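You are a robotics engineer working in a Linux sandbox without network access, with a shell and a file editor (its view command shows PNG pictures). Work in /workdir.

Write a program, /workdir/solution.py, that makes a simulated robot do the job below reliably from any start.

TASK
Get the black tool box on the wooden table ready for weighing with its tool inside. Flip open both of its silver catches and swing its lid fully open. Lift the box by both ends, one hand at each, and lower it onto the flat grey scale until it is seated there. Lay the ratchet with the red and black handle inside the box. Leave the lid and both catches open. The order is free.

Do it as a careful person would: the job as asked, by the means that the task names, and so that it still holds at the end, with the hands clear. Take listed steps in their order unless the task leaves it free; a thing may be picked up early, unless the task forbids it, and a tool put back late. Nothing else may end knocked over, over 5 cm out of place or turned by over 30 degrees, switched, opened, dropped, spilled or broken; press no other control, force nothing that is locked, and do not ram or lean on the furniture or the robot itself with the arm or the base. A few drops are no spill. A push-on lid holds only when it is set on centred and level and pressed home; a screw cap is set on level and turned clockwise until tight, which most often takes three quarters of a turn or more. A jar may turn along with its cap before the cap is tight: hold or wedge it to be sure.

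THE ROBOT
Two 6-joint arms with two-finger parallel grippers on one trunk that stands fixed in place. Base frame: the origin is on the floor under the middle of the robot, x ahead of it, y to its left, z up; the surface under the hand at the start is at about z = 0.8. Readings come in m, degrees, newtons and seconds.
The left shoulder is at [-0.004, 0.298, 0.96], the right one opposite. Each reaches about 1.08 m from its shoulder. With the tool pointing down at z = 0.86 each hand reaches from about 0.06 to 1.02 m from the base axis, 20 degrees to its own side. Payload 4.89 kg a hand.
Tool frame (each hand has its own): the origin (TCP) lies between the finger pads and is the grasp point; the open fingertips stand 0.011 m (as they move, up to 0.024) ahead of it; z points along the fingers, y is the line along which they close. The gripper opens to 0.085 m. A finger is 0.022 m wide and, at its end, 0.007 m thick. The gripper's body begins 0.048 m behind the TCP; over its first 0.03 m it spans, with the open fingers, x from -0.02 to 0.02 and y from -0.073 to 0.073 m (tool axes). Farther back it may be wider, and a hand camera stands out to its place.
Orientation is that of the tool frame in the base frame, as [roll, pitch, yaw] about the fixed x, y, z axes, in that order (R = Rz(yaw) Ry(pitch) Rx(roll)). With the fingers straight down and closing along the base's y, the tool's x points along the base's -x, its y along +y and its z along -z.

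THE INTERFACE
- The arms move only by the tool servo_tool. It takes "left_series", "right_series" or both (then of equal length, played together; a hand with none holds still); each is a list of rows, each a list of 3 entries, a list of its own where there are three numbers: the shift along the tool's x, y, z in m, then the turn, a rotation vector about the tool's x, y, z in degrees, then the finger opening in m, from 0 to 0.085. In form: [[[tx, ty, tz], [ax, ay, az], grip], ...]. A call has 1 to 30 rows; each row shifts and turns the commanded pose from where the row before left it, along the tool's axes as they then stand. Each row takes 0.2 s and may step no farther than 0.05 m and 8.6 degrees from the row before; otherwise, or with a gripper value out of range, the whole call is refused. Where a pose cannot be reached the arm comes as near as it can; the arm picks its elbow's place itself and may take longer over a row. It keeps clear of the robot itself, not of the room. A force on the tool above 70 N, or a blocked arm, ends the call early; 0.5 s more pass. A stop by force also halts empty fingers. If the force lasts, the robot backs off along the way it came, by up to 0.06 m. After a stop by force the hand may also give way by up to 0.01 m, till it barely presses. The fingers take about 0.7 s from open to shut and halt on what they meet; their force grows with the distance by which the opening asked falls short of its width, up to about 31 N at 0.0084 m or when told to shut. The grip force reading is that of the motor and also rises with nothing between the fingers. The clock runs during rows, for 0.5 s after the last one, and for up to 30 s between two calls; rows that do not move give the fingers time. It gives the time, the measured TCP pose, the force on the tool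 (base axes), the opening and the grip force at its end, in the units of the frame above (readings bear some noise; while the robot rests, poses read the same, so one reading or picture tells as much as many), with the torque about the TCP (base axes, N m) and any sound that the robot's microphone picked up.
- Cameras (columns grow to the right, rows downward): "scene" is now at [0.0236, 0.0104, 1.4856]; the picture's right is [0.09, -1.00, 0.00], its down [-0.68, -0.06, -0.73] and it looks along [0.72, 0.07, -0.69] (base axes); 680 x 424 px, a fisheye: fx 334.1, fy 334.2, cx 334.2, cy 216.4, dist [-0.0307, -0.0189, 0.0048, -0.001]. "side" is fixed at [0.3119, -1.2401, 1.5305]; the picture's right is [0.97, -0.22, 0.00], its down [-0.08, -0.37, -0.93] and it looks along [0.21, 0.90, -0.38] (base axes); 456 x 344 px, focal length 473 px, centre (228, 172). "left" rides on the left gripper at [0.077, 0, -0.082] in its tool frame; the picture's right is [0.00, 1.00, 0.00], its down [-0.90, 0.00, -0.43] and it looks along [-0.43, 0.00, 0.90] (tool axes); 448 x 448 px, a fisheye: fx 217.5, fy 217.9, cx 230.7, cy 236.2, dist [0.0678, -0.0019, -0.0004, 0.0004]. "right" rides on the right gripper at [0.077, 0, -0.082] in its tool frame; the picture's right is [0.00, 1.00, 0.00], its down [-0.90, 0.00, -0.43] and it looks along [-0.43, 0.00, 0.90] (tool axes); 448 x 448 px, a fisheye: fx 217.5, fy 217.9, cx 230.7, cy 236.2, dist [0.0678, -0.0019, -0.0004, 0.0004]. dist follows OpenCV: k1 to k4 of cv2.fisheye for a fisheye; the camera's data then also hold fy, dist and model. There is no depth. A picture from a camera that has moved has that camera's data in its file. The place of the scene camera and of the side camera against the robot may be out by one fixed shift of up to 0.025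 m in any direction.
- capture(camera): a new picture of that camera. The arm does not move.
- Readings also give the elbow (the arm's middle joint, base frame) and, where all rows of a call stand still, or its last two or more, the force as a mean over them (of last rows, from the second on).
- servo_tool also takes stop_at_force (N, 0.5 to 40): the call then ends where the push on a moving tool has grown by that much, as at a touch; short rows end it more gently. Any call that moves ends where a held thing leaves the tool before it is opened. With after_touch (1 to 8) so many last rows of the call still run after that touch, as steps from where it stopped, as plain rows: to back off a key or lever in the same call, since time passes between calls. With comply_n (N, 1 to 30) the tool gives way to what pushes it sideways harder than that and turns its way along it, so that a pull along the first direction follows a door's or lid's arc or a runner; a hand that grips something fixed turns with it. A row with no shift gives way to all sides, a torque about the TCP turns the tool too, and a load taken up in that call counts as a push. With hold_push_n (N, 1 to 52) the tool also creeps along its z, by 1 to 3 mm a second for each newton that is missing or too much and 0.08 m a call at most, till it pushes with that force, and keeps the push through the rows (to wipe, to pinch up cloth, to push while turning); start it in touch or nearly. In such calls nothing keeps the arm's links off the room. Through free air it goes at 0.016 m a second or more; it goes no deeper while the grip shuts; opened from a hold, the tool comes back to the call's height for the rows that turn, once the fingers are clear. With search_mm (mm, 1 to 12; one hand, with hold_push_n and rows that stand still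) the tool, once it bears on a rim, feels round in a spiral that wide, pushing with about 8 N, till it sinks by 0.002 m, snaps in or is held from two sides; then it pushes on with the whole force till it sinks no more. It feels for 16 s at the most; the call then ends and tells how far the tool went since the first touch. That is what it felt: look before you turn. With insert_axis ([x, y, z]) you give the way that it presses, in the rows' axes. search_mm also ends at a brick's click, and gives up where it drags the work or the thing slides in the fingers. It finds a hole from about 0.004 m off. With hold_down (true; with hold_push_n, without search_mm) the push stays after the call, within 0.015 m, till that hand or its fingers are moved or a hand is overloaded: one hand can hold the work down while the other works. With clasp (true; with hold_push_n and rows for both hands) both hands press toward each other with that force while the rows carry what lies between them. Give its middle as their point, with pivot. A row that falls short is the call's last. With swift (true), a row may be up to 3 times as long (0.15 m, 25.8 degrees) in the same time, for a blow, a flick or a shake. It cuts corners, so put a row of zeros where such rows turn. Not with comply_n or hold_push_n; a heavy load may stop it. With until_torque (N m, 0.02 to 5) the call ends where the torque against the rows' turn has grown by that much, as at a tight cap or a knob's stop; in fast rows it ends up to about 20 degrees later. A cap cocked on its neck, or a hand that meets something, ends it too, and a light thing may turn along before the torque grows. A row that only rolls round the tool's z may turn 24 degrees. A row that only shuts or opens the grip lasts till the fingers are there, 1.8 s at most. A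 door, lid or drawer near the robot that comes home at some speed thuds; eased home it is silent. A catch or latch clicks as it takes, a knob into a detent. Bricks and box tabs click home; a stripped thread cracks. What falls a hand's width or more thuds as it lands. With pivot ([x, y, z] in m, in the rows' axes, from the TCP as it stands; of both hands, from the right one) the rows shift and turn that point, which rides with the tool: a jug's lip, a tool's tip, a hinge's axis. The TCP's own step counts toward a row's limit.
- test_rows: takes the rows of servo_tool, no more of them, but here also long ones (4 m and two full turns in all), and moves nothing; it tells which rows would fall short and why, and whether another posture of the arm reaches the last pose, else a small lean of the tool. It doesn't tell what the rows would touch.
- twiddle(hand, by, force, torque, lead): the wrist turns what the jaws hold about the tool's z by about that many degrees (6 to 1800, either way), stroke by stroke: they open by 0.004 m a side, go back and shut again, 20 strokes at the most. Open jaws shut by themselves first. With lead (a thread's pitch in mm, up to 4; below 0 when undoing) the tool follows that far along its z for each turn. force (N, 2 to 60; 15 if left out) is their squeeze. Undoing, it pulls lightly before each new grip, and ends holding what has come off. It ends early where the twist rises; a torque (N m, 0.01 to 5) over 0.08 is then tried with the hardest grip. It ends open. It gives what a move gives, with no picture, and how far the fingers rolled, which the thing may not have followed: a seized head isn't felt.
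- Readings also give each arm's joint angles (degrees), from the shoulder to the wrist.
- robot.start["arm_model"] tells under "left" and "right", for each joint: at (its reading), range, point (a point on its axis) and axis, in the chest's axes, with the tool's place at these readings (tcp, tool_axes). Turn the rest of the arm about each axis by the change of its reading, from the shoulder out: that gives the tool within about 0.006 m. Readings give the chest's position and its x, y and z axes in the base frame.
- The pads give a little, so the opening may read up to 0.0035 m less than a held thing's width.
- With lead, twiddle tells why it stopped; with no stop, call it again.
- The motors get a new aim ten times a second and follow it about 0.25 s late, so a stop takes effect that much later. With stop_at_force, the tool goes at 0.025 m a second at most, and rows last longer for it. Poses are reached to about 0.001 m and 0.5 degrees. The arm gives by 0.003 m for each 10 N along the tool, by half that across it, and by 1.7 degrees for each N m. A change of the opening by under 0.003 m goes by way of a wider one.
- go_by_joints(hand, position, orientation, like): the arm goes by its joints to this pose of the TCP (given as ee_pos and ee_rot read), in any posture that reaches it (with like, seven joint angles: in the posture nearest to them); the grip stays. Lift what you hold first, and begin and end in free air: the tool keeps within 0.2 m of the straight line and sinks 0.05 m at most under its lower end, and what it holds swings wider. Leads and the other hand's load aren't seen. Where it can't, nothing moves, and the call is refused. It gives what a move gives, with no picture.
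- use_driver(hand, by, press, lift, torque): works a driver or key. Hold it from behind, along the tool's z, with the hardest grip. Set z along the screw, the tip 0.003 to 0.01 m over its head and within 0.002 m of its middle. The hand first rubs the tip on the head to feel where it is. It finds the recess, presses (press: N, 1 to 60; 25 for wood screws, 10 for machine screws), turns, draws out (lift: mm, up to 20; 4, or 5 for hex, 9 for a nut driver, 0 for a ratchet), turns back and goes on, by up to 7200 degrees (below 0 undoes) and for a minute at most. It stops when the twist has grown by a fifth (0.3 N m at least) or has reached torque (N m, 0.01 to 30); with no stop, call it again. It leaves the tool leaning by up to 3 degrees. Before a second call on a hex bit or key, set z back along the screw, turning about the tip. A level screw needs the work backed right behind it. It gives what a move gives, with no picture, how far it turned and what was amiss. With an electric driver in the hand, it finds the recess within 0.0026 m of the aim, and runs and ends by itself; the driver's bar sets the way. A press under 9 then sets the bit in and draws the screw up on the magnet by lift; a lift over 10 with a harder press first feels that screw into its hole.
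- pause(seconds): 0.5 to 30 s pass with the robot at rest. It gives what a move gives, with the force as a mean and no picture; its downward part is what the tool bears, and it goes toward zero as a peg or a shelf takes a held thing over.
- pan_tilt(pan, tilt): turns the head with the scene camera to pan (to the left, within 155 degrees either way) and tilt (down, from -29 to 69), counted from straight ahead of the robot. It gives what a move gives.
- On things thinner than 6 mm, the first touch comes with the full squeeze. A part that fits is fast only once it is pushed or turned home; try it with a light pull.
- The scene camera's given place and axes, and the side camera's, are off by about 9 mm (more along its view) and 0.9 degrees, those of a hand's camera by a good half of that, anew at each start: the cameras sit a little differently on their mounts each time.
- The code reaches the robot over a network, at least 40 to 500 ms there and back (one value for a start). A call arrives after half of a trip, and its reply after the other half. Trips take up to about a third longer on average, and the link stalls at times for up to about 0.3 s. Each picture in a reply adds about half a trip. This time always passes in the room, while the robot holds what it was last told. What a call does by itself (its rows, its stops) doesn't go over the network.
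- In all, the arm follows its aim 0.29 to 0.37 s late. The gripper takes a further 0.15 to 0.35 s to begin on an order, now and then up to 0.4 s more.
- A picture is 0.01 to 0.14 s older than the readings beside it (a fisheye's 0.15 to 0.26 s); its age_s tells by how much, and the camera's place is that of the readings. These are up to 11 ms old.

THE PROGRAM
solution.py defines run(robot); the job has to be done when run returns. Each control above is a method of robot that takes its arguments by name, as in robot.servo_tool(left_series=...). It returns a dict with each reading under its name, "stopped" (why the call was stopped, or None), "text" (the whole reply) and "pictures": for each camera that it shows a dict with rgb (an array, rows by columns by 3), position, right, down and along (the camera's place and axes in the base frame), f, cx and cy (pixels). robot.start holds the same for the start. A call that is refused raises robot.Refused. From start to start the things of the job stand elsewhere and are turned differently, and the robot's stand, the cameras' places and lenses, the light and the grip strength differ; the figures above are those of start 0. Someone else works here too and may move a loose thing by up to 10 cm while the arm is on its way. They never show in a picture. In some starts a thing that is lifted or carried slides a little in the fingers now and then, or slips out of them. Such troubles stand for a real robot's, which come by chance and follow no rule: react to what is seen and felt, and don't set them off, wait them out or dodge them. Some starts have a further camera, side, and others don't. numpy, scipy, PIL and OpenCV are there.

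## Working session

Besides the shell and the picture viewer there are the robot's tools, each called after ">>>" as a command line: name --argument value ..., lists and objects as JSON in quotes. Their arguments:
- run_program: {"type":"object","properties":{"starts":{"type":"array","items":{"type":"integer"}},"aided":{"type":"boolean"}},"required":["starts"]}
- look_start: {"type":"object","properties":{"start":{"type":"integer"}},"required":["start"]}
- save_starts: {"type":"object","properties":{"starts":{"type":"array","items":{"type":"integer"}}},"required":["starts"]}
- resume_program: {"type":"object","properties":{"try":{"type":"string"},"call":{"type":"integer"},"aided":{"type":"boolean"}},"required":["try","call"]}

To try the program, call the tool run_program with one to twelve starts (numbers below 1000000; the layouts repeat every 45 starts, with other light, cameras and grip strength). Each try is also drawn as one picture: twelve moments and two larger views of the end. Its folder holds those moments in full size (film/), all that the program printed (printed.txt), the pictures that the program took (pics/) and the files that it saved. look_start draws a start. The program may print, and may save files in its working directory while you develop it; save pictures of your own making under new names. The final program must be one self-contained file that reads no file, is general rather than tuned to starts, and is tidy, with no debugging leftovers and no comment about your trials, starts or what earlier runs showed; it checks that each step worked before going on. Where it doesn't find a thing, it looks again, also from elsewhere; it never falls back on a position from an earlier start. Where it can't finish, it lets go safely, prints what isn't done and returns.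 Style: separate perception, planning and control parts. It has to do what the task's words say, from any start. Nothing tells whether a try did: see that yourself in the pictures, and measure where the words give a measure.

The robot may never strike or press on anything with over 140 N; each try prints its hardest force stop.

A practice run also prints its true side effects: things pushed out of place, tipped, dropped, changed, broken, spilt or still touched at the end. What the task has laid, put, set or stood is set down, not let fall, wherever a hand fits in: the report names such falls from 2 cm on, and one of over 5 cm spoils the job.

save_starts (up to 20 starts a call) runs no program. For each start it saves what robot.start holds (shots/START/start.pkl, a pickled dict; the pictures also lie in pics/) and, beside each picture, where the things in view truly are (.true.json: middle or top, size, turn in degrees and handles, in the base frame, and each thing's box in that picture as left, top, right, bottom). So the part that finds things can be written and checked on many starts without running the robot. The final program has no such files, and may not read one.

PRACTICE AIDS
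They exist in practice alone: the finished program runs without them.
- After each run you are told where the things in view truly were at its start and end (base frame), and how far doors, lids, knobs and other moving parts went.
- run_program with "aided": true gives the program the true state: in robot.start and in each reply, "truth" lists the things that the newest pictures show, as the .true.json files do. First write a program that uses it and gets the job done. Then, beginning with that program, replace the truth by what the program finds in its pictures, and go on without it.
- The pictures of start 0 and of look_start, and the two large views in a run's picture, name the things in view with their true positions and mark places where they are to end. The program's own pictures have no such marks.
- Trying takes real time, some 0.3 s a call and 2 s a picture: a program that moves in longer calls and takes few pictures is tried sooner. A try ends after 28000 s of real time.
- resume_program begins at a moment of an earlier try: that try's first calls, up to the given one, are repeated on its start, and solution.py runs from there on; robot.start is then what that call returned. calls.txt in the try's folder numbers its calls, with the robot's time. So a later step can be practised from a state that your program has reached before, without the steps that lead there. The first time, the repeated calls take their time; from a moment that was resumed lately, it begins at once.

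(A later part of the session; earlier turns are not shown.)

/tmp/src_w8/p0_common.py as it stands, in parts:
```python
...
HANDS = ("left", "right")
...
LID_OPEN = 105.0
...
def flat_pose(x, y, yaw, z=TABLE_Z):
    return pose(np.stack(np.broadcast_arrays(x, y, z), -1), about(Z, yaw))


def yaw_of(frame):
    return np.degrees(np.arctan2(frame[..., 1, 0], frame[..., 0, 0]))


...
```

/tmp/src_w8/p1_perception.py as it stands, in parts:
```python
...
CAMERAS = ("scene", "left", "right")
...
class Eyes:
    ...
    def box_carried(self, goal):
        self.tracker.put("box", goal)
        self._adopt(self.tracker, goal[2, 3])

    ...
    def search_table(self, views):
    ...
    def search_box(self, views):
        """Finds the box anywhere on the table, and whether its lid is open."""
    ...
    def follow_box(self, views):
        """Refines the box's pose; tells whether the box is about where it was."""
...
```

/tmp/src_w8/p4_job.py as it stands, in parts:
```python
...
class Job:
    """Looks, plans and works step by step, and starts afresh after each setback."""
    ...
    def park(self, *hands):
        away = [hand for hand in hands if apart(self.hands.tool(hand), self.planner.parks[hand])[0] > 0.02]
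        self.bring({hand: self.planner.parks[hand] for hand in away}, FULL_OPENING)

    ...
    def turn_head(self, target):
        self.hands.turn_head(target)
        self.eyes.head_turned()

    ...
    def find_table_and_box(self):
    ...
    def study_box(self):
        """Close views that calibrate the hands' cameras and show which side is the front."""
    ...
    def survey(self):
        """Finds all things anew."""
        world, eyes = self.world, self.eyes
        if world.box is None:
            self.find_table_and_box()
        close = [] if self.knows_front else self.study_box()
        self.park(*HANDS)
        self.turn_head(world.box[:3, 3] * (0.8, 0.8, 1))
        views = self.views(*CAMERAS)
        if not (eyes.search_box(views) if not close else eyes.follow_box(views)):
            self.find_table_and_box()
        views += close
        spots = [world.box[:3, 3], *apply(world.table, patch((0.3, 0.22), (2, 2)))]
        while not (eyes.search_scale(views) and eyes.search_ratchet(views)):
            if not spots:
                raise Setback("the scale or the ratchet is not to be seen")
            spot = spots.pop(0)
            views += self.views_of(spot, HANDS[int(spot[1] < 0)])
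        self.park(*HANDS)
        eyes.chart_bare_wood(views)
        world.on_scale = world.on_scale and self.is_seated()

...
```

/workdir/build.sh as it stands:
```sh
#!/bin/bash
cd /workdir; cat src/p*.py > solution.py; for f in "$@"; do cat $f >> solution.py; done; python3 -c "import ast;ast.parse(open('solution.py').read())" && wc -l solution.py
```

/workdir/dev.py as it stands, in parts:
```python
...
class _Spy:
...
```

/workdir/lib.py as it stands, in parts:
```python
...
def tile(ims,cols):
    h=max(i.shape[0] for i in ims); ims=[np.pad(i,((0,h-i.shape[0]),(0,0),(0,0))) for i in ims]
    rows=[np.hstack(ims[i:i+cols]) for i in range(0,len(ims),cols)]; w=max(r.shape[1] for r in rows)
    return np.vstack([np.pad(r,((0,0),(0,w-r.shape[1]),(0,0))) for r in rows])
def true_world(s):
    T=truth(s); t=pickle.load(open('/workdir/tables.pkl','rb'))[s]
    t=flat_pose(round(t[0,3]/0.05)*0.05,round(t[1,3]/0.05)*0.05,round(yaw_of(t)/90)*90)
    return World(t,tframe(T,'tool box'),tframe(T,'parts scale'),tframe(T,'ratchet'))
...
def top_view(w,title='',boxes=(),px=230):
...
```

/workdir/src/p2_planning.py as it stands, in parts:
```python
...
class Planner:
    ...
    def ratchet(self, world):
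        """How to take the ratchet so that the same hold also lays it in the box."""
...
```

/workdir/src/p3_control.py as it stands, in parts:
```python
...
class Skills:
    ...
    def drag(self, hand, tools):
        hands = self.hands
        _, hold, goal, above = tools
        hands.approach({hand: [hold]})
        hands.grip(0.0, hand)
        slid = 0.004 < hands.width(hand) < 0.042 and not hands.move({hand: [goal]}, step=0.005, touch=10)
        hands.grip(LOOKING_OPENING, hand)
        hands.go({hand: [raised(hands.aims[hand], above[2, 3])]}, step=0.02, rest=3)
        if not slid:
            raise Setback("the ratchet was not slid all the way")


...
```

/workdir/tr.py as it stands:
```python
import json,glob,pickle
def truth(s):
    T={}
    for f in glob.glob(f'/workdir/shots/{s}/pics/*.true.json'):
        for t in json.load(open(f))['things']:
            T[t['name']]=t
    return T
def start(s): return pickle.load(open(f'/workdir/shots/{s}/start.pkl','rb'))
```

```bash
cd /workdir && sed -i 's/not hands.move({hand: \[goal\]}, step=0.005, touch=10)/not hands.move({hand: [goal]}, step=0.005, touch=14)/' src/p3_control.py && ./build.sh dev.py && cat dev.py | head -80 && head -30 runs/031_start130/printed.txt
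```

```text
2353 solution.py


# ---- development trace (not part of the final program)
import time as _time
np.set_printoptions(precision=3, suppress=True, linewidth=220)
_T = {}
_LOG = open("trace.txt", "w")
def _say(*a):
    print(*a, file=_LOG, flush=True)
class _Spy:
    def __init__(s, robot):
        s.r = robot; s.start = robot.start; s.Refused = robot.Refused; s.n = 0; s.note(robot.start); s.clock = 0
    def note(s, r):
        for t in r.get("truth", []) or []: _T[t["name"]] = t
    def __getattr__(s, name):
        def call(**k):
            r = getattr(s.r, name)(**k); s.n += 1; s.note(r); s.clock = r.get("clock", s.clock)
            if name == "servo_tool":
                known = ('mean force', 'clock', '_ee_', 'contact_force', 'wrist_torque', '_width', 'gripper_force', 'joint angles', '_elbow', 'joints allow', 'chest', 'head pan', 'stops so far')
                extra = [l[:110] for l in r['text'].split('\n') if l and not any(q in l for q in known)]
                hs = [h for h in HANDS if h + "_series" in k]
                _say('  #%d t%.0f n%d' % (s.n, r['clock'], len(k[hs[0] + '_series'])), *["%s %s F%s M%s w%.4f" % (h[0], np.array(r[h + '_ee_pos']), np.array(r.get(h + '_mean force', r[h + '_contact_force'])).round(1), np.array(r[h + '_wrist_torque']), r[h + '_width']) for h in hs], extra or '')
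                for l in extra:
                    if 'leant' in l or 'thud' in l or 'blocked' in l: print('!! #%d' % s.n, l)
            elif name == "capture": _say('  #%d pic %s' % (s.n, k['camera']))
            return r
        return call
def _err(frame, name):
    if frame is None: return 'None'
    t = _T.get(name)
    own = '(%.4f %.4f %.1f)' % (*frame[:2, 3], yaw_of(frame))
    if not t or 'yaw' not in t: return own
    return own + ' err(%.1f %.1f %.1f)' % (*(1000 * (frame[:2, 3] - t['centre'][:2])), wrapped(yaw_of(frame) - t['yaw']))
def _wrap(cls, name, show=None):
    f = getattr(cls, name)
    def g(self, *a, **k):
        if show is None: _say('%s.%s' % (cls.__name__, name), *[x for x in a if isinstance(x, str)])
        r = f(self, *a, **k)
        if show is not None: _say('%s.%s ->' % (cls.__name__, name), show(self, r, a))
        return r
    setattr(cls, name, g)
for _n in ('flip_catch', 'open_lid', 'pick', 'lay', 'drag'): _wrap(Skills, _n)
for _n in ('take', 'leave'): _wrap(Porter, _n)
_wrap(Porter, 'lower', lambda s, r, a: str(r - TABLE_Z))
for _n in ('survey', 'open_box', 'put_ratchet_in', 'carry', 'let_go'): _wrap(Job, _n)
for _n in ('search_box', 'follow_box', 'tell_front'): _wrap(Eyes, _n, lambda s, r, a: '%s lid %.0f %s sp%.1f' % (r, s.world.lid, _err(s.world.box, 'tool box'), 1000 * s.tracker.box_spread()))
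_wrap(Eyes, 'search_scale', lambda s, r, a: '%s %s' % (r, _err(s.world.scale, 'parts scale')))
_wrap(Eyes, 'search_ratchet', lambda s, r, a: '%s in=%s %s' % (r, s.world.ratchet_inside, _err(s.world.ratchet, 'ratchet')))
_wrap(Tracker, 'update', lambda s, r, a: '%d %.2f' % r)
_hc = handle_evidence
def handle_evidence(*a):
    r = _hc(*a); _say('   handle %.2f' % r); return r
import pickle as _pickle
_VIEWS = open('views.pkl', 'wb'); _ev = Eyes.views
def _views(self, cameras, bulk, pictures=None):
    woods = dict(self.woods); out = _ev(self, cameras, bulk, pictures)
    _pickle.dump(dict(n=self.robot.n, cams=[(v.camera, v.stated) for v in out], bulk=bulk, woods=woods, state=self.tracker.state, cov=self.tracker.covariance, world={k: v for k, v in vars(self.world).items() if k != 'bare'}, truth=dict(_T)), _VIEWS); _VIEWS.flush()
    return out
Eyes.views = _views
_ps = plan_steps
def plan_steps(planner, world):
    t = _time.time(); steps = _ps(planner, world)
    txt = 'plan: ' + ' '.join(s.kind if s.goal is None else 'carry%s(%.2f,%.2f,%.0f)' % ('S' * int(s.onto_scale), *s.goal[:2, 3], yaw_of(s.goal)) for s in steps) + ' %.0fs' % (_time.time() - t)
    print(txt); _say(txt); return steps
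_init = Setback.__init__
def _noted(self, *a): _say('SETBACK', *a); _init(self, *a)
Setback.__init__ = _noted
def run(robot):
    spy = _Spy(robot); job = Job(spy)
    try: job.run()
    finally: print('calls', spy.n, 'clock', spy.clock); _say('mounts', job.eyes.tracker.state[6:] * np.tile([1000] * 3 + [1] * 3, 3))
clock: 206.4
left_ee_pos: [0.3045, 0.2721, 1.2623]
left_ee_rot: [179.9, -0.2, -180.0]
left_contact_force: [-0.6, 0.0, -0.4]
left_wrist_torque: [0.03, -0.04, 0.0]
left_width: 0.0852
left_gripper_force: 0.0
left_joint angles: [3.3, -28.0, 0.0, 92.4, 64.1, 90.1, 3.3]
left_elbow: [-0.1408, 0.4264, 1.334]
right_ee_pos: [0.7306, -0.0715, 0.9488]
right_ee_rot: [179.8, 0.0, -63.0]
right_contact_force: [-0.5, 0.2, -0.6]
right_wrist_torque: [0.01, -0.02, -0.01]
right_width: 0.0003
right_gripper_force: 32.6
right_joint angles: [17.3, 38.8, 0.0, 66.1, 104.7, 90.1, -99.7]
right_elbow: [0.3096, -0.3318, 1.2909]
right joints allow a turn about the tool's z of: [270.0, -70.0]
chest position: [-0.0002, -0.0001, 0.96]
chest axes: [[1.0, 0.0, 0.0003], [0.0, 1.0, 0.0], [-0.0003, 0.0, 1.0]]
head pan, tilt: [-5.7, 49.7]
stopped in row 11 (right hand): the held thing left the tool; the commanded pose is now the measured one
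```

>>> resume_program --try "032_start109" --call 103 --aided true

```text
start 109: the program ran to its end; ended at 402 s after 52 calls; force stops 0; side effects: none; picture: runs/033_start109/film.png
truly, at the start (base frame, m): left tool box catch middle [0.8, 0.385, 0.918], turned to 0.0 degrees (shut 0.0, open 80.0); right tool box catch middle [0.791, 0.128, 0.918], turned to 0.0 degrees (shut 0.0, open 80.0); tool box lid middle [0.902, 0.253, 0.952], turned to -0.0 degrees (shut 0.0, open 105.0); tool box middle [0.906, 0.253, 0.86], turned -2.0 degrees; parts scale middle [0.56, 0.393, 0.809], turned -129.0 degrees; ratchet middle [0.76, -0.204, 0.816], turned -98.0 degrees
truly, at the end (base frame, m): left tool box catch middle [0.3, 0.248, 0.887], turned to 80.0 degrees (shut 0.0, open 80.0); right tool box catch middle [0.3, -0.048, 0.887], turned to 80.0 degrees (shut 0.0, open 80.0); tool box lid middle [0.57, 0.1, 1.015], turned to 105.0 degrees (shut 0.0, open 105.0); tool box middle [0.411, 0.1, 0.86], turned 0.0 degrees; parts scale middle [0.56, 0.393, 0.809], turned -129.0 degrees; ratchet middle [0.523, -0.152, 0.816], turned -3.0 degrees; inside of the tool box top [0.411, 0.1, 0.803], turned 0.0 degrees
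truly, parts that move: left tool box catch turns from 0 (shut) to 80 (open) degrees: 0 at the start, 0 to 80 on the way, 80 at the end; right tool box catch turns from 0 (shut) to 80 (open) degrees: 0 at the start, 0 to 80 on the way, 80 at the end; tool box lid turns from 0 (shut) to 105 (open) degrees: -0 at the start, -0 to 105 on the way, 105 at the end
Setback: the tool box is not where it was.
Setback: the tool box is not where it was.
Setback: the tool box is not where it was.
Setback: the tool box is not where it was.
Setback: the tool box is not where it was.
Setback: the tool box is not where it was.
Setback: the tool box is not where it was.
Setback: the tool box is not where it was.
Setback: the tool box is not where it was.
Setback: the tool box is not where it was.
Setback: the tool box is not where it was.
Setback: the tool box is not where it was.
Not done: both catches open, the lid open, the ratchet in the box, the box on the scale.
calls 52 clock 401.4
```

```bash
cd /workdir && sed -n '/^class Tracker/,$p' src/p1_perception.py; grep -v "XX" runs/033_start109/trace.txt | cut -c1-200 | head -40
```

```text
class Tracker:
    """Poses of the table and the box and the cameras' mounting errors, estimated together.

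    Each picture's edges update one Gaussian estimate, so views from different
    hand poses calibrate the cameras as the job goes on.
    """

    SLOTS = {"table": slice(0, 3), "box": slice(3, 6),
             "scene": slice(6, 12), "left": slice(12, 18), "right": slice(18, 24)}
    UNKNOWN = (0.03, 0.03, 5.0)
    MOUNTS = {"scene": [0.014] * 3 + [0.8] * 3, "left": [0.004] * 3 + [0.45] * 3, "right": [0.004] * 3 + [0.45] * 3}

    def __init__(self):
        self.state = np.zeros(24)
        self.covariance = np.diag(np.concatenate([self.UNKNOWN, self.UNKNOWN, *self.MOUNTS.values()]) ** 2)

    def copy(self):
        twin = Tracker()
        twin.state, twin.covariance = self.state.copy(), self.covariance.copy()
        return twin

    def loosen(self, name, spread):
        slot = self.SLOTS[name]
        self.covariance[slot, slot] += np.diag(np.square(spread))

    def put(self, thing, frame):
        self.state[self.SLOTS[thing]] = (*frame[:2, 3], yaw_of(frame))
        self.loosen(thing, self.UNKNOWN)

    def frame(self, thing, z=TABLE_Z, state=None):
        return flat_pose(*(self.state if state is None else state)[self.SLOTS[thing]], z)

    def eye(self, view, state=None):
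        error = (self.state if state is None else state)[self.SLOTS[view.camera]]
        return view.stated @ pose(error[:3], Rotation.from_rotvec(error[3:], degrees=True).as_matrix())

    def box_spread(self):
        """How far off the ends of the box may be."""
        variances = np.diag(self.covariance)[self.SLOTS["box"]]
        return np.sqrt(variances[:2].max() + variances[2] * np.radians(BOX_HALF[1]) ** 2)

    def _misses(self, edges, z, state):
        frame = self.frame(edges.thing, z if edges.thing == "box" else TABLE_Z, state)
        pixels = edges.view.pixels(apply(frame, edges.points), self.eye(edges.view, state))
        return ((pixels - edges.pixels) * edges.normals).sum(1)

    def _all_edges(self, views, world, z, reach):
        top = slab(TABLE_HALF, (-0.03, 0.0))
        parts = [] if world.box is None else [BODY, LID.placed(swung(world.lid))] if world.lid else [SHUT_BOX]
        box = self.frame("box", z)
        hiding = [part.placed(box) for part in parts]
        for view in views:
            view.eye = self.eye(view)
            yield find_edges(view, "table", self.frame("table"), [top], hiding, reach)
            if parts:
                yield find_edges(view, "box", box, parts, hiding, reach)

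    def update(self, views, world, reaches):
        """Fits the edges in the views; gives how many of the box's were met, and their share."""
        z = TABLE_Z if world.box is None else world.box[2, 3]
        prior, firmness = self.state.copy(), np.linalg.inv(self.covariance)
        for reach in reaches:
            found = list(self._all_edges(views, world, z, reach))
            slopes = [self._slopes(edges, z) for edges in found]
            misses = np.concatenate([self._misses(edges, z, self.state) for edges in found])
            slopes, spread = np.concatenate(slopes), np.concatenate([edges.spread for edges in found])
            step = np.zeros_like(prior)
            for tolerance in np.geomspace(max(reach * 200, 1.0), max(reach * 60, 0.7), 5):
                weights = 1 / (1 + ((misses + slopes @ step) / tolerance) ** 2) / spread ** 2
                information = firmness + slopes.T @ (weights[:, None] * slopes)
                step = np.linalg.solve(information, firmness @ (prior - self.state) - slopes.T @ (weights * misses))
            self.state = self.state + step
        self.covariance = np.linalg.inv(information)
        for view in views:
            view.eye = self.eye(view)
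        boxes = [edges for edges in found if edges.thing == "box"]
        met = sum((np.abs(self._misses(edges, z, self.state)) < edges.spread).sum() for edges in boxes)
        return met, met / max(1, sum(edges.sought for edges in boxes))

    def _slopes(self, edges, z):
        slopes = np.zeros((len(edges.points), len(self.state)))
        misses = self._misses(edges, z, self.state)
        for index in np.r_[self.SLOTS[edges.thing], self.SLOTS[edges.view.camera]]:
            nudged = self.state.copy()
            nudged[index] += 1e-4
            slopes[:, index] = (self._misses(edges, z, nudged) - misses) / 1e-4
        return slopes


class Eyes:
    """Takes pictures and keeps the world's poses up to date with them."""

    def __init__(self, robot, world):
        self.robot, self.world = robot, world
        self.tracker = Tracker()
        self.woods = dict.fromkeys(CAMERAS, USUAL_WOOD)

    def views(self, cameras, bulk, pictures=None):
        out = []
        for camera in cameras:
            picture = (pictures or self.robot.capture(camera=camera)["pictures"])[camera]
            view = View(camera, picture, bulk, self.woods[camera])
            view.eye, self.woods[camera] = self.tracker.eye(view), view.wood
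            out.append(view)
        return out

    def head_turned(self):
        self.tracker.loosen("scene", [0.005] * 3 + [0.1] * 3)

    def box_touched(self):
        self.tracker.loosen("box", (0.002, 0.002, 0.5))

    def box_carried(self, goal):
        self.tracker.put("box", goal)
        self._adopt(self.tracker, goal[2, 3])

    def _adopt(self, tracker, z=None, views=()):
        world, self.tracker = self.world, tracker
        world.table = tracker.frame("table")
        if z is not None:
            box = tracker.frame("box", z)
            if world.ratchet_inside:
                world.ratchet = box @ inverse(world.box) @ world.ratchet
            world.box = box
        for view in views:
            view.eye = tracker.eye(view)

    def search_table(self, views):
        table = find_table(views)
        if table is None:
            return False
        self.tracker.put("table", table)
        self.tracker.update(views, World(), (0.07, 0.04, 0.02, 0.01))
        self._adopt(self.tracker)
        return True

    def search_box(self, views):
        """Finds the box anywhere on the table, and whether its lid is open."""
        world, best = self.world, (50, None, None)
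        lids = (0.0, LID_OPEN) if len(world.open_catches) == 2 else (0.0,)
        guesses = box_guesses(views, world.table, BOX_RIM if world.lid else BOX_TOP)
        if world.box is not None:
            guesses = [facing_like(guess, world.box) for guess in guesses] + [world.box]
        for guess, lid in itertools.product(guesses, lids):
            seated = world.scale is not None and not stays_off(guess, SCALE, world.scale, 0.0)
            trial = replace(world, box=raised(guess, TABLE_Z + seated * SCALE_TOP), lid=lid)
            tracker = self.tracker.copy()
            tracker.put("box", guess)
            met, share = tracker.update(views, trial, (0.04, 0.025, 0.012, 0.006))
            if share > 0.4 and met > best[0]:
                best = met, tracker, trial
        if best[1] is None:
            return False
        world.lid = best[2].lid
        self._adopt(best[1], best[2].box[2, 3], views)
        return True

    def follow_box(self, views):
        """Refines the box's pose; tells whether the box is about where it was."""
        moved, stayed = self.tracker.copy(), self.tracker.copy()
        moved.loosen("box", (0.01, 0.01, 2.0))
        met, share = moved.update(views, self.world, (0.025, 0.012, 0.006))
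        if met < 15 or share < 0.4:
            return False
        distance, turn = apart(moved.frame("box"), self.tracker.frame("box"))
        is_near = distance + 0.002 * turn < 0.003 + 2 * self.tracker.box_spread()
        fits_as_well = stayed.update(views, self.world, (0.02, 0.01, 0.006, 0.004))[0] > 0.8 * met
        self._adopt(stayed if is_near or fits_as_well else moved, self.world.box[2, 3], views)
        return True

    def tell_front(self, views):
        """Turns the box's frame so that the handle is at its front; tells whether that is clear."""
        turned = self.world.box @ pose(turn=about(Z, 180))
        lead = handle_evidence(views, self.world.box) - handle_evidence(views, turned)
        if lead < 0:
            self.tracker.state[Tracker.SLOTS["box"]][2] += 180
            self._adopt(self.tracker, self.world.box[2, 3])
        return abs(lead) > 0.3

    def _hiding(self, box=None):
        return [block.placed(self.world.box if box is None else box) for block in self.world.box_blocks()]

    def search_scale(self, views, box=None):
        """Finds the scale; one that is partly hidden keeps its pose unless wood shows in its place."""
        world = self.world
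        hiding = [Block(block.frame, block.half + 0.01) for block in self._hiding(box)]
        if world.scale is not None:
            chart = Chart(views, world.scale[:3, 3], TABLE_Z + SCALE_TOP, 0.15, 0.004, hiding)
            top = patch(np.subtract(SCALE_HALF, 0.012), (12, 16))
            lit_wood = chart.classes[:, WOOD] * ramp(chart.classes[:, BRIGHTNESS], -0.55, -0.35)
            seen, bare = (chart.mean(values, world.scale, top) for values in (chart.seen, lit_wood))
            if seen < 0.85 and bare < 0.05:
                return True
        scale = find_scale(views, world.table, hiding, world.scale)
        if scale is not None:
            world.scale = scale
        return scale is not None

    def search_ratchet(self, views, near=None):
        """Finds the ratchet on the table, on the scale or in the open box."""
        world, hiding = self.world, self._hiding()
        within = FOOTPRINT.placed(world.box)
        middle, reach = (world.table[:3, 3], 0.8) if near is None else (near[:3, 3], 0.24)

        def outside(points):
            return on_table(world.table, points, -0.03) & (within.distance(points) > 0)

        rating, found = find_ratchet(views, middle, reach, TABLE_Z, outside, hiding)
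        if rating > 0.3 and SCALE.placed(world.scale).distance(apply(found, (RATCHET_GRIP, 0.0, 0.009))) < 0:
            rating, found = find_ratchet(views, found[:3, 3], 0.24, TABLE_Z + SCALE_TOP, outside, hiding)
        fits = [(rating, found, False)]
        if world.lid:
            fits.append((*find_ratchet(views, world.box[:3, 3], 0.24, world.box[2, 3] + BOX_WALL,
                                       lambda at: within.distance(at) < 0, hiding), True))
        rating, found, inside = max(fits, key=lambda fit: fit[0])
        if rating > 0.3:
            world.ratchet, world.ratchet_inside = found, inside
        return rating > 0.3

    def chart_bare_wood(self, views):
        chart = Chart(views, self.world.table[:3, 3], TABLE_Z, 0.85, 0.01, self._hiding())
        beneath = slab(np.add(BOX_HALF, 0.035), (-1, 1)).placed(self.world.box).distance(chart.points) < 0
        earlier = False if self.world.bare is None else self.world.bare(chart.points)
        wood = np.where(chart.seen, chart.classes[:, WOOD] > 0.4, earlier)
        bare = (wood | beneath) & on_table(self.world.table, chart.points)
        self.world.bare = lambda points: bare[chart.cells(points)]
Job.survey
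  #2 pic scene
  #3 pic left
  #4 pic right
Tracker.update -> 0 0.00
Tracker.update -> 23 0.29
Tracker.update -> 59 0.75
Tracker.update -> 55 0.47
Eyes.search_box -> True lid 0 (0.6242 0.2053 93.5) err(213.2 105.3 93.5) sp4.7
  #5 t275 n13 l [0.628 0.228 1.212] F[ 0.2 -0.2  0.1] M[ 0.   -0.03  0.  ] w0.0851 
  #6 pic left
  #7 t281 n23 l [0.62  0.182 1.211] F[0.  0.  0.2] M[ 0.02 -0.02 -0.04] w0.0851 
  #8 pic left
Tracker.update -> 7 0.08
Eyes.follow_box -> False lid 0 (0.6242 0.2053 93.5) err(213.2 105.3 93.5) sp4.7
SETBACK the tool box is not where it was
Job.let_go
Job.survey
  #9 t286 n23 l [0.627 0.227 1.212] F[-0.   0.1  0.2] M[0. 0. 0.] w0.0851 
  #10 pic left
  #11 t292 n23 l [0.622 0.183 1.212] F[ 0.   0.  -0.1] M[-0.01 -0.03 -0.01] w0.0851 
  #12 pic left
Tracker.update -> 7 0.08
Eyes.follow_box -> False lid 0 (0.6242 0.2053 93.5) err(213.2 105.3 93.5) sp4.7
SETBACK the tool box is not where it was
Job.let_go
Job.survey
  #13 t297 n23 l [0.626 0.226 1.212] F[-0.3  0.1  0.1] M[ 0.   -0.02 -0.01] w0.0851 
  #14 pic left
  #15 t303 n23 l [0.623 0.184 1.212] F[-0.  -0.1  0. ] M[0.   0.01 0.03] w0.0851 
  #16 pic left
Tracker.update -> 8 0.09
Eyes.follow_box -> False lid 0 (0.6242 0.2053 93.5) err(213.2 105.3 93.5) sp4.7
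SETBACK the tool box is not where it was
Job.let_go
Job.survey
  #17 t308 n23 l [0.624 0.227 1.211] F[ 0. -0.  0.] M[ 0.    0.01 -0.02] w0.0851 
  #18 pic left
  #19 t314 n23 l [0.624 0.183 1.211] F[-0.   0.1 -0.3] M[ 0.03  0.02 -0.05] w0.0851 
  #20 pic left
```

```bash
cd /workdir && python3 - <<'E'
p='src/p4_job.py'; s=open(p).read()
old='''        if world.box is None:
            self.find_table_and_box()
        close = [] if self.knows_front else self.study_box()
        self.park(*HANDS)
        self.turn_head(world.box[:3, 3] * (0.8, 0.8, 1))
        views = self.views(*CAMERAS)
        if not (eyes.search_box(views) if not close else eyes.follow_box(views)):
'''
new='''        close = []
        if not self.knows_front:
            self.find_table_and_box()
            close = self.study_box()
        self.park(*HANDS)
        self.turn_head(world.box[:3, 3] * (0.8, 0.8, 1))
        views = self.views(*CAMERAS)
        if not (eyes.follow_box(views) if close else eyes.search_box(views)):
'''
assert old in s
s=s.replace(old,new); open(p,'w').write(s)
E
cat > dev5.py <<'E'

def run(robot):
    spy = _Spy(robot); job = Job(spy)
    job.first_pictures = None
    job.world.open_catches = frozenset((1, -1)); job.knows_front = True
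    job.turn_head(np.array([0.5, 0, 0.8]))
    job.eyes.search_table(job.views(*CAMERAS))
    job.world.lid = LID_OPEN
    job.eyes.box_carried(flat_pose(0.411, 0.1, 0))
    try: job.run()
    finally: print('calls', spy.n, 'clock', spy.clock)
E
./build.sh dev.py dev5.py
```

```text
2365 solution.py
```

>>> resume_program --try "032_start109" --call 103 --aided true

```text
start 109: the program ran to its end; ended at 460 s after 90 calls; force stops 0; side effects: none; picture: runs/034_start109/film.png
truly, at the start (base frame, m): left tool box catch middle [0.8, 0.385, 0.918], turned to 0.0 degrees (shut 0.0, open 80.0); right tool box catch middle [0.791, 0.128, 0.918], turned to 0.0 degrees (shut 0.0, open 80.0); tool box lid middle [0.902, 0.253, 0.952], turned to -0.0 degrees (shut 0.0, open 105.0); tool box middle [0.906, 0.253, 0.86], turned -2.0 degrees; parts scale middle [0.56, 0.393, 0.809], turned -129.0 degrees; ratchet middle [0.76, -0.204, 0.816], turned -98.0 degrees
truly, at the end (base frame, m): left tool box catch middle [0.54, 0.566, 0.905], turned to 80.0 degrees (shut 0.0, open 80.0); right tool box catch middle [0.415, 0.296, 0.905], turned to 80.0 degrees (shut 0.0, open 80.0); tool box lid middle [0.722, 0.317, 1.033], turned to 105.0 degrees (shut 0.0, open 105.0); tool box middle [0.578, 0.384, 0.878], turned -25.0 degrees; parts scale middle [0.56, 0.393, 0.809], turned -129.0 degrees; ratchet middle [0.567, 0.349, 0.838], turned 65.0 degrees; inside of the tool box top [0.578, 0.384, 0.821], turned -25.0 degrees
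truly, parts that move: left tool box catch turns from 0 (shut) to 80 (open) degrees: 0 at the start, 0 to 80 on the way, 80 at the end; right tool box catch turns from 0 (shut) to 80 (open) degrees: 0 at the start, 0 to 80 on the way, 80 at the end; tool box lid turns from 0 (shut) to 105 (open) degrees: -0 at the start, -0 to 105 on the way, 105 at the end; parts scale tare button slides from 0 (shut) to 2 (open) mm: -0 at the start, -0 to -0 on the way, -0 at the end
Setback: the ratchet was not slid all the way.
Setback: the ratchet was not slid all the way.
plan: carryS(-0.00,0.02,105) ratchet 0s
The open box stands on the scale with the ratchet in it.
calls 90 clock 459.4
```

```bash
cd /workdir && grep -v Tracker.update runs/034_start109/trace.txt | cut -c1-220 | head -70
```

```text
  #2 pic scene
  #3 pic left
  #4 pic right
Job.survey
  #6 pic scene
  #7 pic left
  #8 pic right
Eyes.search_box -> True lid 105 (0.4126 0.0975 0.1) err(1.6 -2.5 0.1) sp3.5
Eyes.search_scale -> True (0.5637 0.3888 -128.2) err(3.7 -4.2 0.8)
Eyes.search_ratchet -> True in=False (0.5234 -0.1558 -1.5) err(0.4 -3.8 1.5)
  #9 t282 n13 r [ 0.469 -0.165  1.029] F[ 0.5  0.3 -0.3] M[-0.03 -0.01  0.02] w0.0483 
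  #10 pic right
Eyes.search_ratchet -> True in=False (0.5268 -0.1553 -2.6) err(3.8 -3.3 0.4)
Skills.drag right
  #11 t291 n13 r [ 0.469 -0.162  0.835] F[ 0.1 -0.2 -0. ] M[-0.05 -0.01  0.01] w0.0483 
  #12 t293 n1 r [ 0.469 -0.161  0.838] F[-1.2  1.8  4.5] M[0.15 0.04 0.01] w0.0260 
  #13 t294 n8 r [ 0.465 -0.173  0.843] F[-4.1 -6.2 14.4] M[-0.06  0.18  0.12] w0.0001 ['stopped in row 4 (right hand): the force on the tool changed by as much as was asked; the commanded pose now l']
  #14 t296 n1 r [ 0.465 -0.172  0.844] F[-0.2  0.1  0.4] M[ 0.   -0.02 -0.01] w0.0483 
  #15 t300 n13 r [ 0.466 -0.17   1.021] F[0.2 0.  0.3] M[-0.03  0.02  0.  ] w0.0483 
SETBACK the ratchet was not slid all the way
Job.let_go
Job.survey
  #16 t303 n13 r [ 0.302 -0.266  1.254] F[-0.2 -0.4  0.2] M[ 0.01  0.01 -0.02] w0.0853 
  #18 pic scene
  #19 pic left
  #20 pic right
Eyes.search_box -> True lid 105 (0.4123 0.0980 0.0) err(1.3 -2.0 0.0) sp3.4
Eyes.search_scale -> True (0.5637 0.3888 -129.4) err(3.7 -4.2 -0.4)
Eyes.search_ratchet -> True in=False (0.5229 -0.1608 -1.9) err(2.9 -2.8 1.1)
  #21 t313 n13 r [ 0.465 -0.167  1.028] F[ 0.4 -0.2 -0.2] M[0. 0. 0.] w0.0485 
  #22 pic right
Eyes.search_ratchet -> True in=False (0.5239 -0.1604 -2.6) err(3.9 -2.4 0.4)
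Skills.drag right
  #23 t322 n13 r [ 0.47  -0.166  0.833] F[0.  0.1 0.1] M[0.01 0.   0.02] w0.0485 
  #24 t325 n1 r [ 0.471 -0.166  0.834] F[-1.3  2.1  4.2] M[0.16 0.03 0.03] w0.0280 
  #25 t326 n9 r [ 0.467 -0.175  0.844] F[-6.1 -4.8 15.8] M[0.05 0.21 0.08] w0.0001 ['stopped in row 4 (right hand): the force on the tool changed by as much as was asked; the commanded pose now l']
  #26 t328 n1 r [ 0.467 -0.175  0.844] F[ 0.1 -0.3  0.5] M[ 0.02  0.   -0.01] w0.0485 
  #27 t331 n13 r [ 0.466 -0.172  1.021] F[-0.5 -0.2  0.2] M[ 0.02  0.02 -0.05] w0.0485 
SETBACK the ratchet was not slid all the way
Job.let_go
Job.survey
  #28 t335 n13 r [ 0.297 -0.267  1.254] F[-0.3 -0.1  0.1] M[0.01 0.   0.01] w0.0852 
  #30 pic scene
  #31 pic left
  #32 pic right
Eyes.search_box -> True lid 105 (0.4123 0.0981 0.1) err(1.3 -1.9 0.1) sp3.3
Eyes.search_scale -> True (0.5637 0.3888 -129.4) err(3.7 -4.2 -0.4)
Eyes.search_ratchet -> True in=False (0.5178 -0.1665 -2.3) err(0.8 -2.5 0.7)
plan: carryS(-0.00,0.02,105) ratchet 0s
Job.carry
  #33 t345 n16 l [0.457 0.293 1.026] F[ 0.4  0.2 -0.6] M[ 0.02 -0.01 -0.04] w0.0452 
  #34 t348 n13 r [ 0.459 -0.099  1.027] F[ 0.4  0.2 -0.3] M[0.02 0.02 0.02] w0.0451 
  #35 pic scene
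  #36 pic left
  #37 pic right
Eyes.follow_box -> True lid 105 (0.4129 0.0988 0.0) err(1.9 -1.2 0.0) sp2.8
Eyes.search_scale -> True (0.5637 0.3888 -129.4) err(3.7 -4.2 -0.4)
Porter.take
  #38 t355 n11 l [0.455 0.297 0.911] F[ 0.2 -0.2  0.3] M[-0.05 -0.01  0.02] w0.0452 r [ 0.456 -0.1    0.906] F[0.  0.1 0.2] M[ 0.03  0.   -0.01] w0.0451 
  #39 t356 n1 l [0.456 0.295 0.909] F[-0.7 -1.1 -0.6] M[ 0.01 -0.01  0.02] w0.0452 r [ 0.456 -0.1    0.904] F[ 0.5  0.3 -0.6] M[-0.02  0.01  0.02] w0.0451 
  #40 t358 n1 l [0.456 0.295 0.909] F[-0.8  1.5  0.4] M[-0.98 -0.18  0.32] w0.0156 r [ 0.455 -0.099  0.904] F[-0.2  1.9 -0. ] M[ 0.08  0.13 -0.03] w0.0041 
  #41 t360 n9 l [0.458 0.295 0.93 ] F[ 0.4  1.8 -8.1] M[-0.95  0.    0.29] w0.0152 r [ 0.457 -0.099  0.924] F[ -0.5  -2.1 -13.6] M[-0.08  0.06 -0.12] w0.0041 
  #42 t363 n10 l [0.458 0.295 0.956] F[ 0.5 -2.4 -8.9] M[-1.02  0.    0.28] w0.0152 r [ 0.457 -0.099  0.951] F[ -0.2   2.3 -13.6] M[ 0.02  0.02 -0.13] w0.0041 
  #43 t366 n11 l [0.507 0.348 0.955] F[ 0.9  3.1 -8.5] M[-1.02  0.11  0.34] w0.0152 r [ 0.472 -0.044  0.95 ] F[ -0.5  -2.7 -13.9] M[-0.07  0.05 -0.23] w0.0041 
  #44 pic scene
Eyes.search_scale -> True (0.5637 0.3888 -129.4) err(3.7 -4.2 -0.4)
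  #45 t369 n10 l [0.555 0.398 0.955] F[-0.  -1.2 -8.6] M[-1.04  0.24  0.43] w0.0152 r [0.488 0.01  0.95 ] F[  0.4   1.7 -13.7] M[ 0.03 -0.11 -0.36] w0.0041 
  #46 pic scene
Eyes.search_scale -> True (0.5637 0.3888 -129.4) err(3.7 -4.2 -0.4)
  #47 t372 n10 l [0.604 0.448 0.956] F[ 0.6  2.1 -8.4] M[-0.98  0.34  0.31] w0.0158 r [0.503 0.068 0.951] F[ -0.5  -2.2 -13.7] M[-0.1  -0.07 -0.44] w0.0041 
```

```bash
cd /workdir && ./build.sh && awk 'length>120' solution.py | wc -l; cat lib.py | head -90; cat t3.py; ls *.py
```

```text
2283 solution.py
0
import glob,sys,time,pickle,json
exec(''.join(open(f).read() for f in sorted(glob.glob('/workdir/src/p*.py'))))
from tr import truth,start
np.set_printoptions(precision=4,suppress=True,linewidth=200)
def bulk_of(r,arms):
    cs=[];rs=[]
    for h in HANDS:
        c,ra,_=arms[h].spheres(tool_of(r,h),min(r[h+'_width'],0.085)); cs.append(c); rs.append(ra)
    return np.concatenate(cs),np.concatenate(rs)
def tframe(T,n):
    t=T[n]; return flat_pose(t['centre'][0],t['centre'][1],t['yaw'])
def err(a,b,mod=360):
    if a is None: return '      None      '
    d=a[:2,3]-b[:2,3]; return '%5.1f %5.1f %5.1f'%(d[0]*1000,d[1]*1000,(yaw_of(a)-yaw_of(b)+mod/2)%mod-mod/2)
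def show_classes(v):
    c=v.classes; im=c[...,WOOD,None]*[60,140,200]+c[...,GREY,None]*[200,200,200]+c[...,DARK,None]*[120,0,0]+c[...,RED,None]*[0,0,255]+c[...,YELLOW,None]*[0,255,255]
    im=im*v.open[...,None]+(1-v.open[...,None])*(0.5*v.rgb[...,::-1]+[0,60,0])
    return np.clip(im,0,255).astype(np.uint8)
def tile(ims,cols):
    h=max(i.shape[0] for i in ims); ims=[np.pad(i,((0,h-i.shape[0]),(0,0),(0,0))) for i in ims]
    rows=[np.hstack(ims[i:i+cols]) for i in range(0,len(ims),cols)]; w=max(r.shape[1] for r in rows)
    return np.vstack([np.pad(r,((0,0),(0,w-r.shape[1]),(0,0))) for r in rows])
def true_world(s):
    T=truth(s); t=pickle.load(open('/workdir/tables.pkl','rb'))[s]
    t=flat_pose(round(t[0,3]/0.05)*0.05,round(t[1,3]/0.05)*0.05,round(yaw_of(t)/90)*90)
    return World(t,tframe(T,'tool box'),tframe(T,'parts scale'),tframe(T,'ratchet'))
def ls(t):
    z=t[:3,2]; return '%3.0f,%3.0f'%(np.degrees(np.arctan2(z[0],-z[2])),np.degrees(np.arcsin(z[1])))
def cs(c,k=1): return '%s %4.1f %s'%(c.hand[0],c.cost,ls(c.tools[k])) if c.hand else '      --      '
def carry_s(c,w): return '%4.1f L%s R%s turn %4.0f'%(c.cost,ls(c.holds['left'][1]),ls(c.holds['right'][1]),wrapped(yaw_of(c.route[-1])-yaw_of(w.box))) if c.holds else '             --                 '
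def why(P,hand,tools,opening,room,top=3,label=None):
    """tools (V,K,4,4): print binding constraint of best ways"""
    arm=P.arms[hand]; ang,sl=arm.joints(tools); re=sl/0.02; e=P.ease(hand,tools,opening,room); tot=np.minimum(re,e).min(1)
    for v in np.argsort(-tot)[:top]:
        k=np.minimum(re,e)[v].argmin(); msg='reach %.1f@%d ease %.1f@%d'%(re[v].min(),re[v].argmin(),e[v].min(),e[v].argmin())
        k=e[v].argmin(); c,ra,wa=arm.spheres(tools[v,k],opening); best=(9,)
        for i,b in enumerate(room.blocks):
            g=(b.distance(c)-ra-wa)/(2*wa); g[:3]=9; best=min(best,(g.min(),'blk%d'%i,int(g.argmin())))
        for i,b in enumerate(room.riding):
            fr=room.frames if room.frames.ndim==2 else room.frames[k]
            g=(b.placed(fr).distance(c)-ra-wa)/(2*wa); g[:3]=9; best=min(best,(g.min(),'ride%d'%i,int(g.argmin())))
        g=(c[:,2]-0.8-ra-wa)/(2*wa); g[:3]=9; best=min(best,(g.min(),'floor',int(g.argmin())))
        print('   ',hand,v,label[v] if label is not None else '',msg,'%.1f %s sph%d'%best,ang[v,re[v].argmin()].round())
def fake_bare(w):
    def bare(p):
        loc=apply(inverse(w.table),p)
        return on_table(w.table,p,0.0)&~((loc[...,0]>0.33)&(loc[...,1]>-0.42))|(slab((0.11,0.21),(-1,1)).placed(w.box).distance(p)<0)
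    return bare
def describe(P,w,steps):
    out=[]
    for st in steps:
        if st.kind=='open':
            c=[P.catch(w,1),P.catch(w,-1)]; w=replace(w,open_catches=frozenset((1,-1))); l=P.lid(w); w=replace(w,lid=LID_OPEN)
            bar=apply(l.tools[-3],(0,0,0.007))-HINGE; ang=np.degrees(np.arctan2(bar[2],-bar[0]))-5
            out.append('open[%.1f %.1f %.1f@%.0f]'%(c[0].cost,c[1].cost,l.cost,ang))
        elif st.kind=='ratchet':
            c=P.ratchet(w); out.append('rat[%.1f]'%c.cost); w=replace(w,ratchet_inside=True,ratchet=w.box@c.goal)
        else:
            st=replace(st,goal=w.scale@st.goal) if st.onto_scale else st
            c=P.carry(w,st.goal); 
            kind='pinch' if w.lid else 'SLIDE' if c.slides else 'clasp'
            out.append('%s[%.1f %s→%s%.2f,%.2f,%.0f]'%(kind,c.cost,('L%s R%s'%(ls(c.holds['left'][1]),ls(c.holds['right'][1]))).replace(' ','') if c.holds else '','S ' if st.onto_scale else '',*st.goal[:2,3],yaw_of(st.goal)))
            w=replace(w,ratchet=st.goal@inverse(w.box)@w.ratchet if w.ratchet_inside else w.ratchet,box=st.goal)
    return ' '.join(out)
MOUNT=pose((0.077,0,-0.082),np.column_stack([(0,1,0),unit((-0.9,0,-0.43)),unit((-0.43,0,0.9))]))
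def view_of(path,opening=0.048,wood=USUAL_WOOD,bulk=None):
    p=json.load(open(path+'.json')); p['rgb']=cv2.imread(path+'.png')[:,:,::-1].copy(); cam=path.split('_')[-1]
    if bulk is None:
        if cam in HANDS:
            eye=pose(p['position'],np.column_stack([p['right'],p['down'],p['along']])); tool=eye@inverse(MOUNT); h=hand_spheres(opening); bulk=(apply(tool,h[:,:3]),h[:,3])
        else: bulk=(np.zeros((1,3)),np.array([0.01]))
    return View(cam,p,bulk,wood)
def ortho(v,frame,z,xr,yr,res=0.0005,cls=False):
    xs,ys=np.arange(*xr,res),np.arange(*yr,res)[::-1]
    pts=apply(frame,lattice(xs,ys,z)).reshape(len(ys),len(xs),3)
    im=show_classes(v).astype(np.float32) if cls else v.rgb[...,::-1].copy()
    return np.clip(v.sample(im,v.pixels(pts)),0,255).astype(np.uint8)
def top_view(w,title='',boxes=(),px=230):
    im=np.full((int(1.9*px),int(1.85*px),3),255,np.uint8)
    def P(p): p=np.asarray(p); return np.stack([(0.7-p[...,1])*px,(1.7-p[...,0])*px],-1).astype(np.int32)
    def rect(fr,xs,ys,col,fill=False):
        pts=P(apply(fr,np.array([(xs[0],ys[0],0),(xs[1],ys[0],0),(xs[1],ys[1],0),(xs[0],ys[1],0)])))
        cv2.fillPoly(im,[pts],col) if fill else cv2.polylines(im,[pts],True,col,1)
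    rect(w.table,(-.65,.65),(-.45,.45),(170,215,240),True); rect(w.table,(-3,3),(.583,.62),(0,200,255),True)
    for x in POSTS: rect(w.table,(x-.05,x+.05),(.56,.62),(0,120,200),True)
    rect(w.scale,(-.085,.085),(-.11,.11),(170,170,170),True); cv2.circle(im,tuple(map(int,P(apply(w.scale,TARE)))),2,(0,0,0),-1)
    rect(w.box,(-.1,.1),(-.2,.2),(40,40,40),True); rect(w.box,(-.135,-.1),(-.05,.05),(0,160,0),True)
    for b in boxes: rect(b,(-.1,.1),(-.2,.2),(255,0,0)); rect(b,(-.135,-.1),(-.05,.05),(0,160,0))
    rect(w.ratchet,(-.1,0),(-.015,.015),(0,0,220),True); rect(w.ratchet,(0,.1),(-.008,.008),(120,120,120),True)
    for y,col in ((.42,(255,0,0)),(-.42,(0,0,255))):
from lib import *
r=start(0); P=Planner({h:Arm(h,r) for h in HANDS})
_s=Strategy.search; log=[]
def search(self):
    p=_s(self); log.append('%.1f(n%d c%d)'%(p.cost,len(self.frames),len(self.checked))); return p
Strategy.search=search
for s in (list(map(int,sys.argv[1:])) or range(45)):
    t0=time.time(); w=true_world(s); w.bare=fake_bare(w); log.clear()
    steps=plan_steps(P,w)
    print('%2d %.2f %5.2f %4.0f'%(s,*w.box[:2,3],yaw_of(w.box)),describe(P,w,steps),*log,'%.0fs'%(time.time()-t0),flush=True)
cam.py
dev.py
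dev2.py
dev3.py
dev4.py
dev5.py
e1.py
exp_slide.py
explib.py
g1.py
g2.py
g3.py
g4.py
g5.py
lib.py
mkresume.py
mont.py
replay.py
solution.py
t1.py
t10.py
t11.py
t12.py
t13.py
t14.py
t15.py
t16.py
t17.py
t18.py
t19.py
t2.py
t20.py
t21.py
t22.py
t23.py
t24.py
t25.py
t26.py
t27.py
t3.py
t4.py
t5.py
t6.py
t7.py
t8.py
t9.py
t_kin.py
tr.py
```

```bash
cd /workdir && cat > t28.py <<'E'
from lib import *
ims=[]
for s in (18,36,8,27):
    w=true_world(s); print(s,'scale',w.scale[:2,3],yaw_of(w.scale),'box',w.box[:2,3],yaw_of(w.box),'rat',w.ratchet[:2,3],'table',w.table[:2,3],yaw_of(w.table))
    ims.append(top_view(w,str(s)))
cv2.imwrite('/tmp/tv.png',tile(ims,4))
E
python3 t28.py; tail -n 40 t27.py; tail -n 40 t26.py
```

```text
18 scale [ 1.115 -0.296] -109.99999999999999 box [ 0.764 -0.165] 164.0 rat [0.983 0.115] table [ 0.85 -0.25] -180.0
36 scale [ 0.855 -0.623] 39.0 box [ 0.756 -0.972] -97.0 rat [ 0.357 -0.585] table [ 0.45 -0.65] 0.0
8 scale [0.967 0.176] -46.99999999999999 box [ 0.928 -0.173] 85.0 rat [0.643 0.281] table [ 1.05 -0.05] -89.99999999999999
27 scale [0.512 0.332] -87.0 box [0.854 0.068] -154.0 rat [ 0.497 -0.23 ] table [0.9 0. ] 0.0
from lib import *
ims=[]
for s in (18,36,8,27):
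    w=true_world(s); print(s,[ (n,f[:2,3].round(3),round(yaw_of(f))) for n,f in (('table',w.table),('box',w.box),('scale',w.scale),('ratchet',w.ratchet))]); ims.append(top_view(w,str(s)))
cv2.imwrite('/tmp/a.png',tile(ims,4))
from lib import *
for o in (0.012,0.0155,0.032,0.048,0.085): print(o,fingertip(o))
print(ratchet_ways().tools[:,1,:3,3])
```

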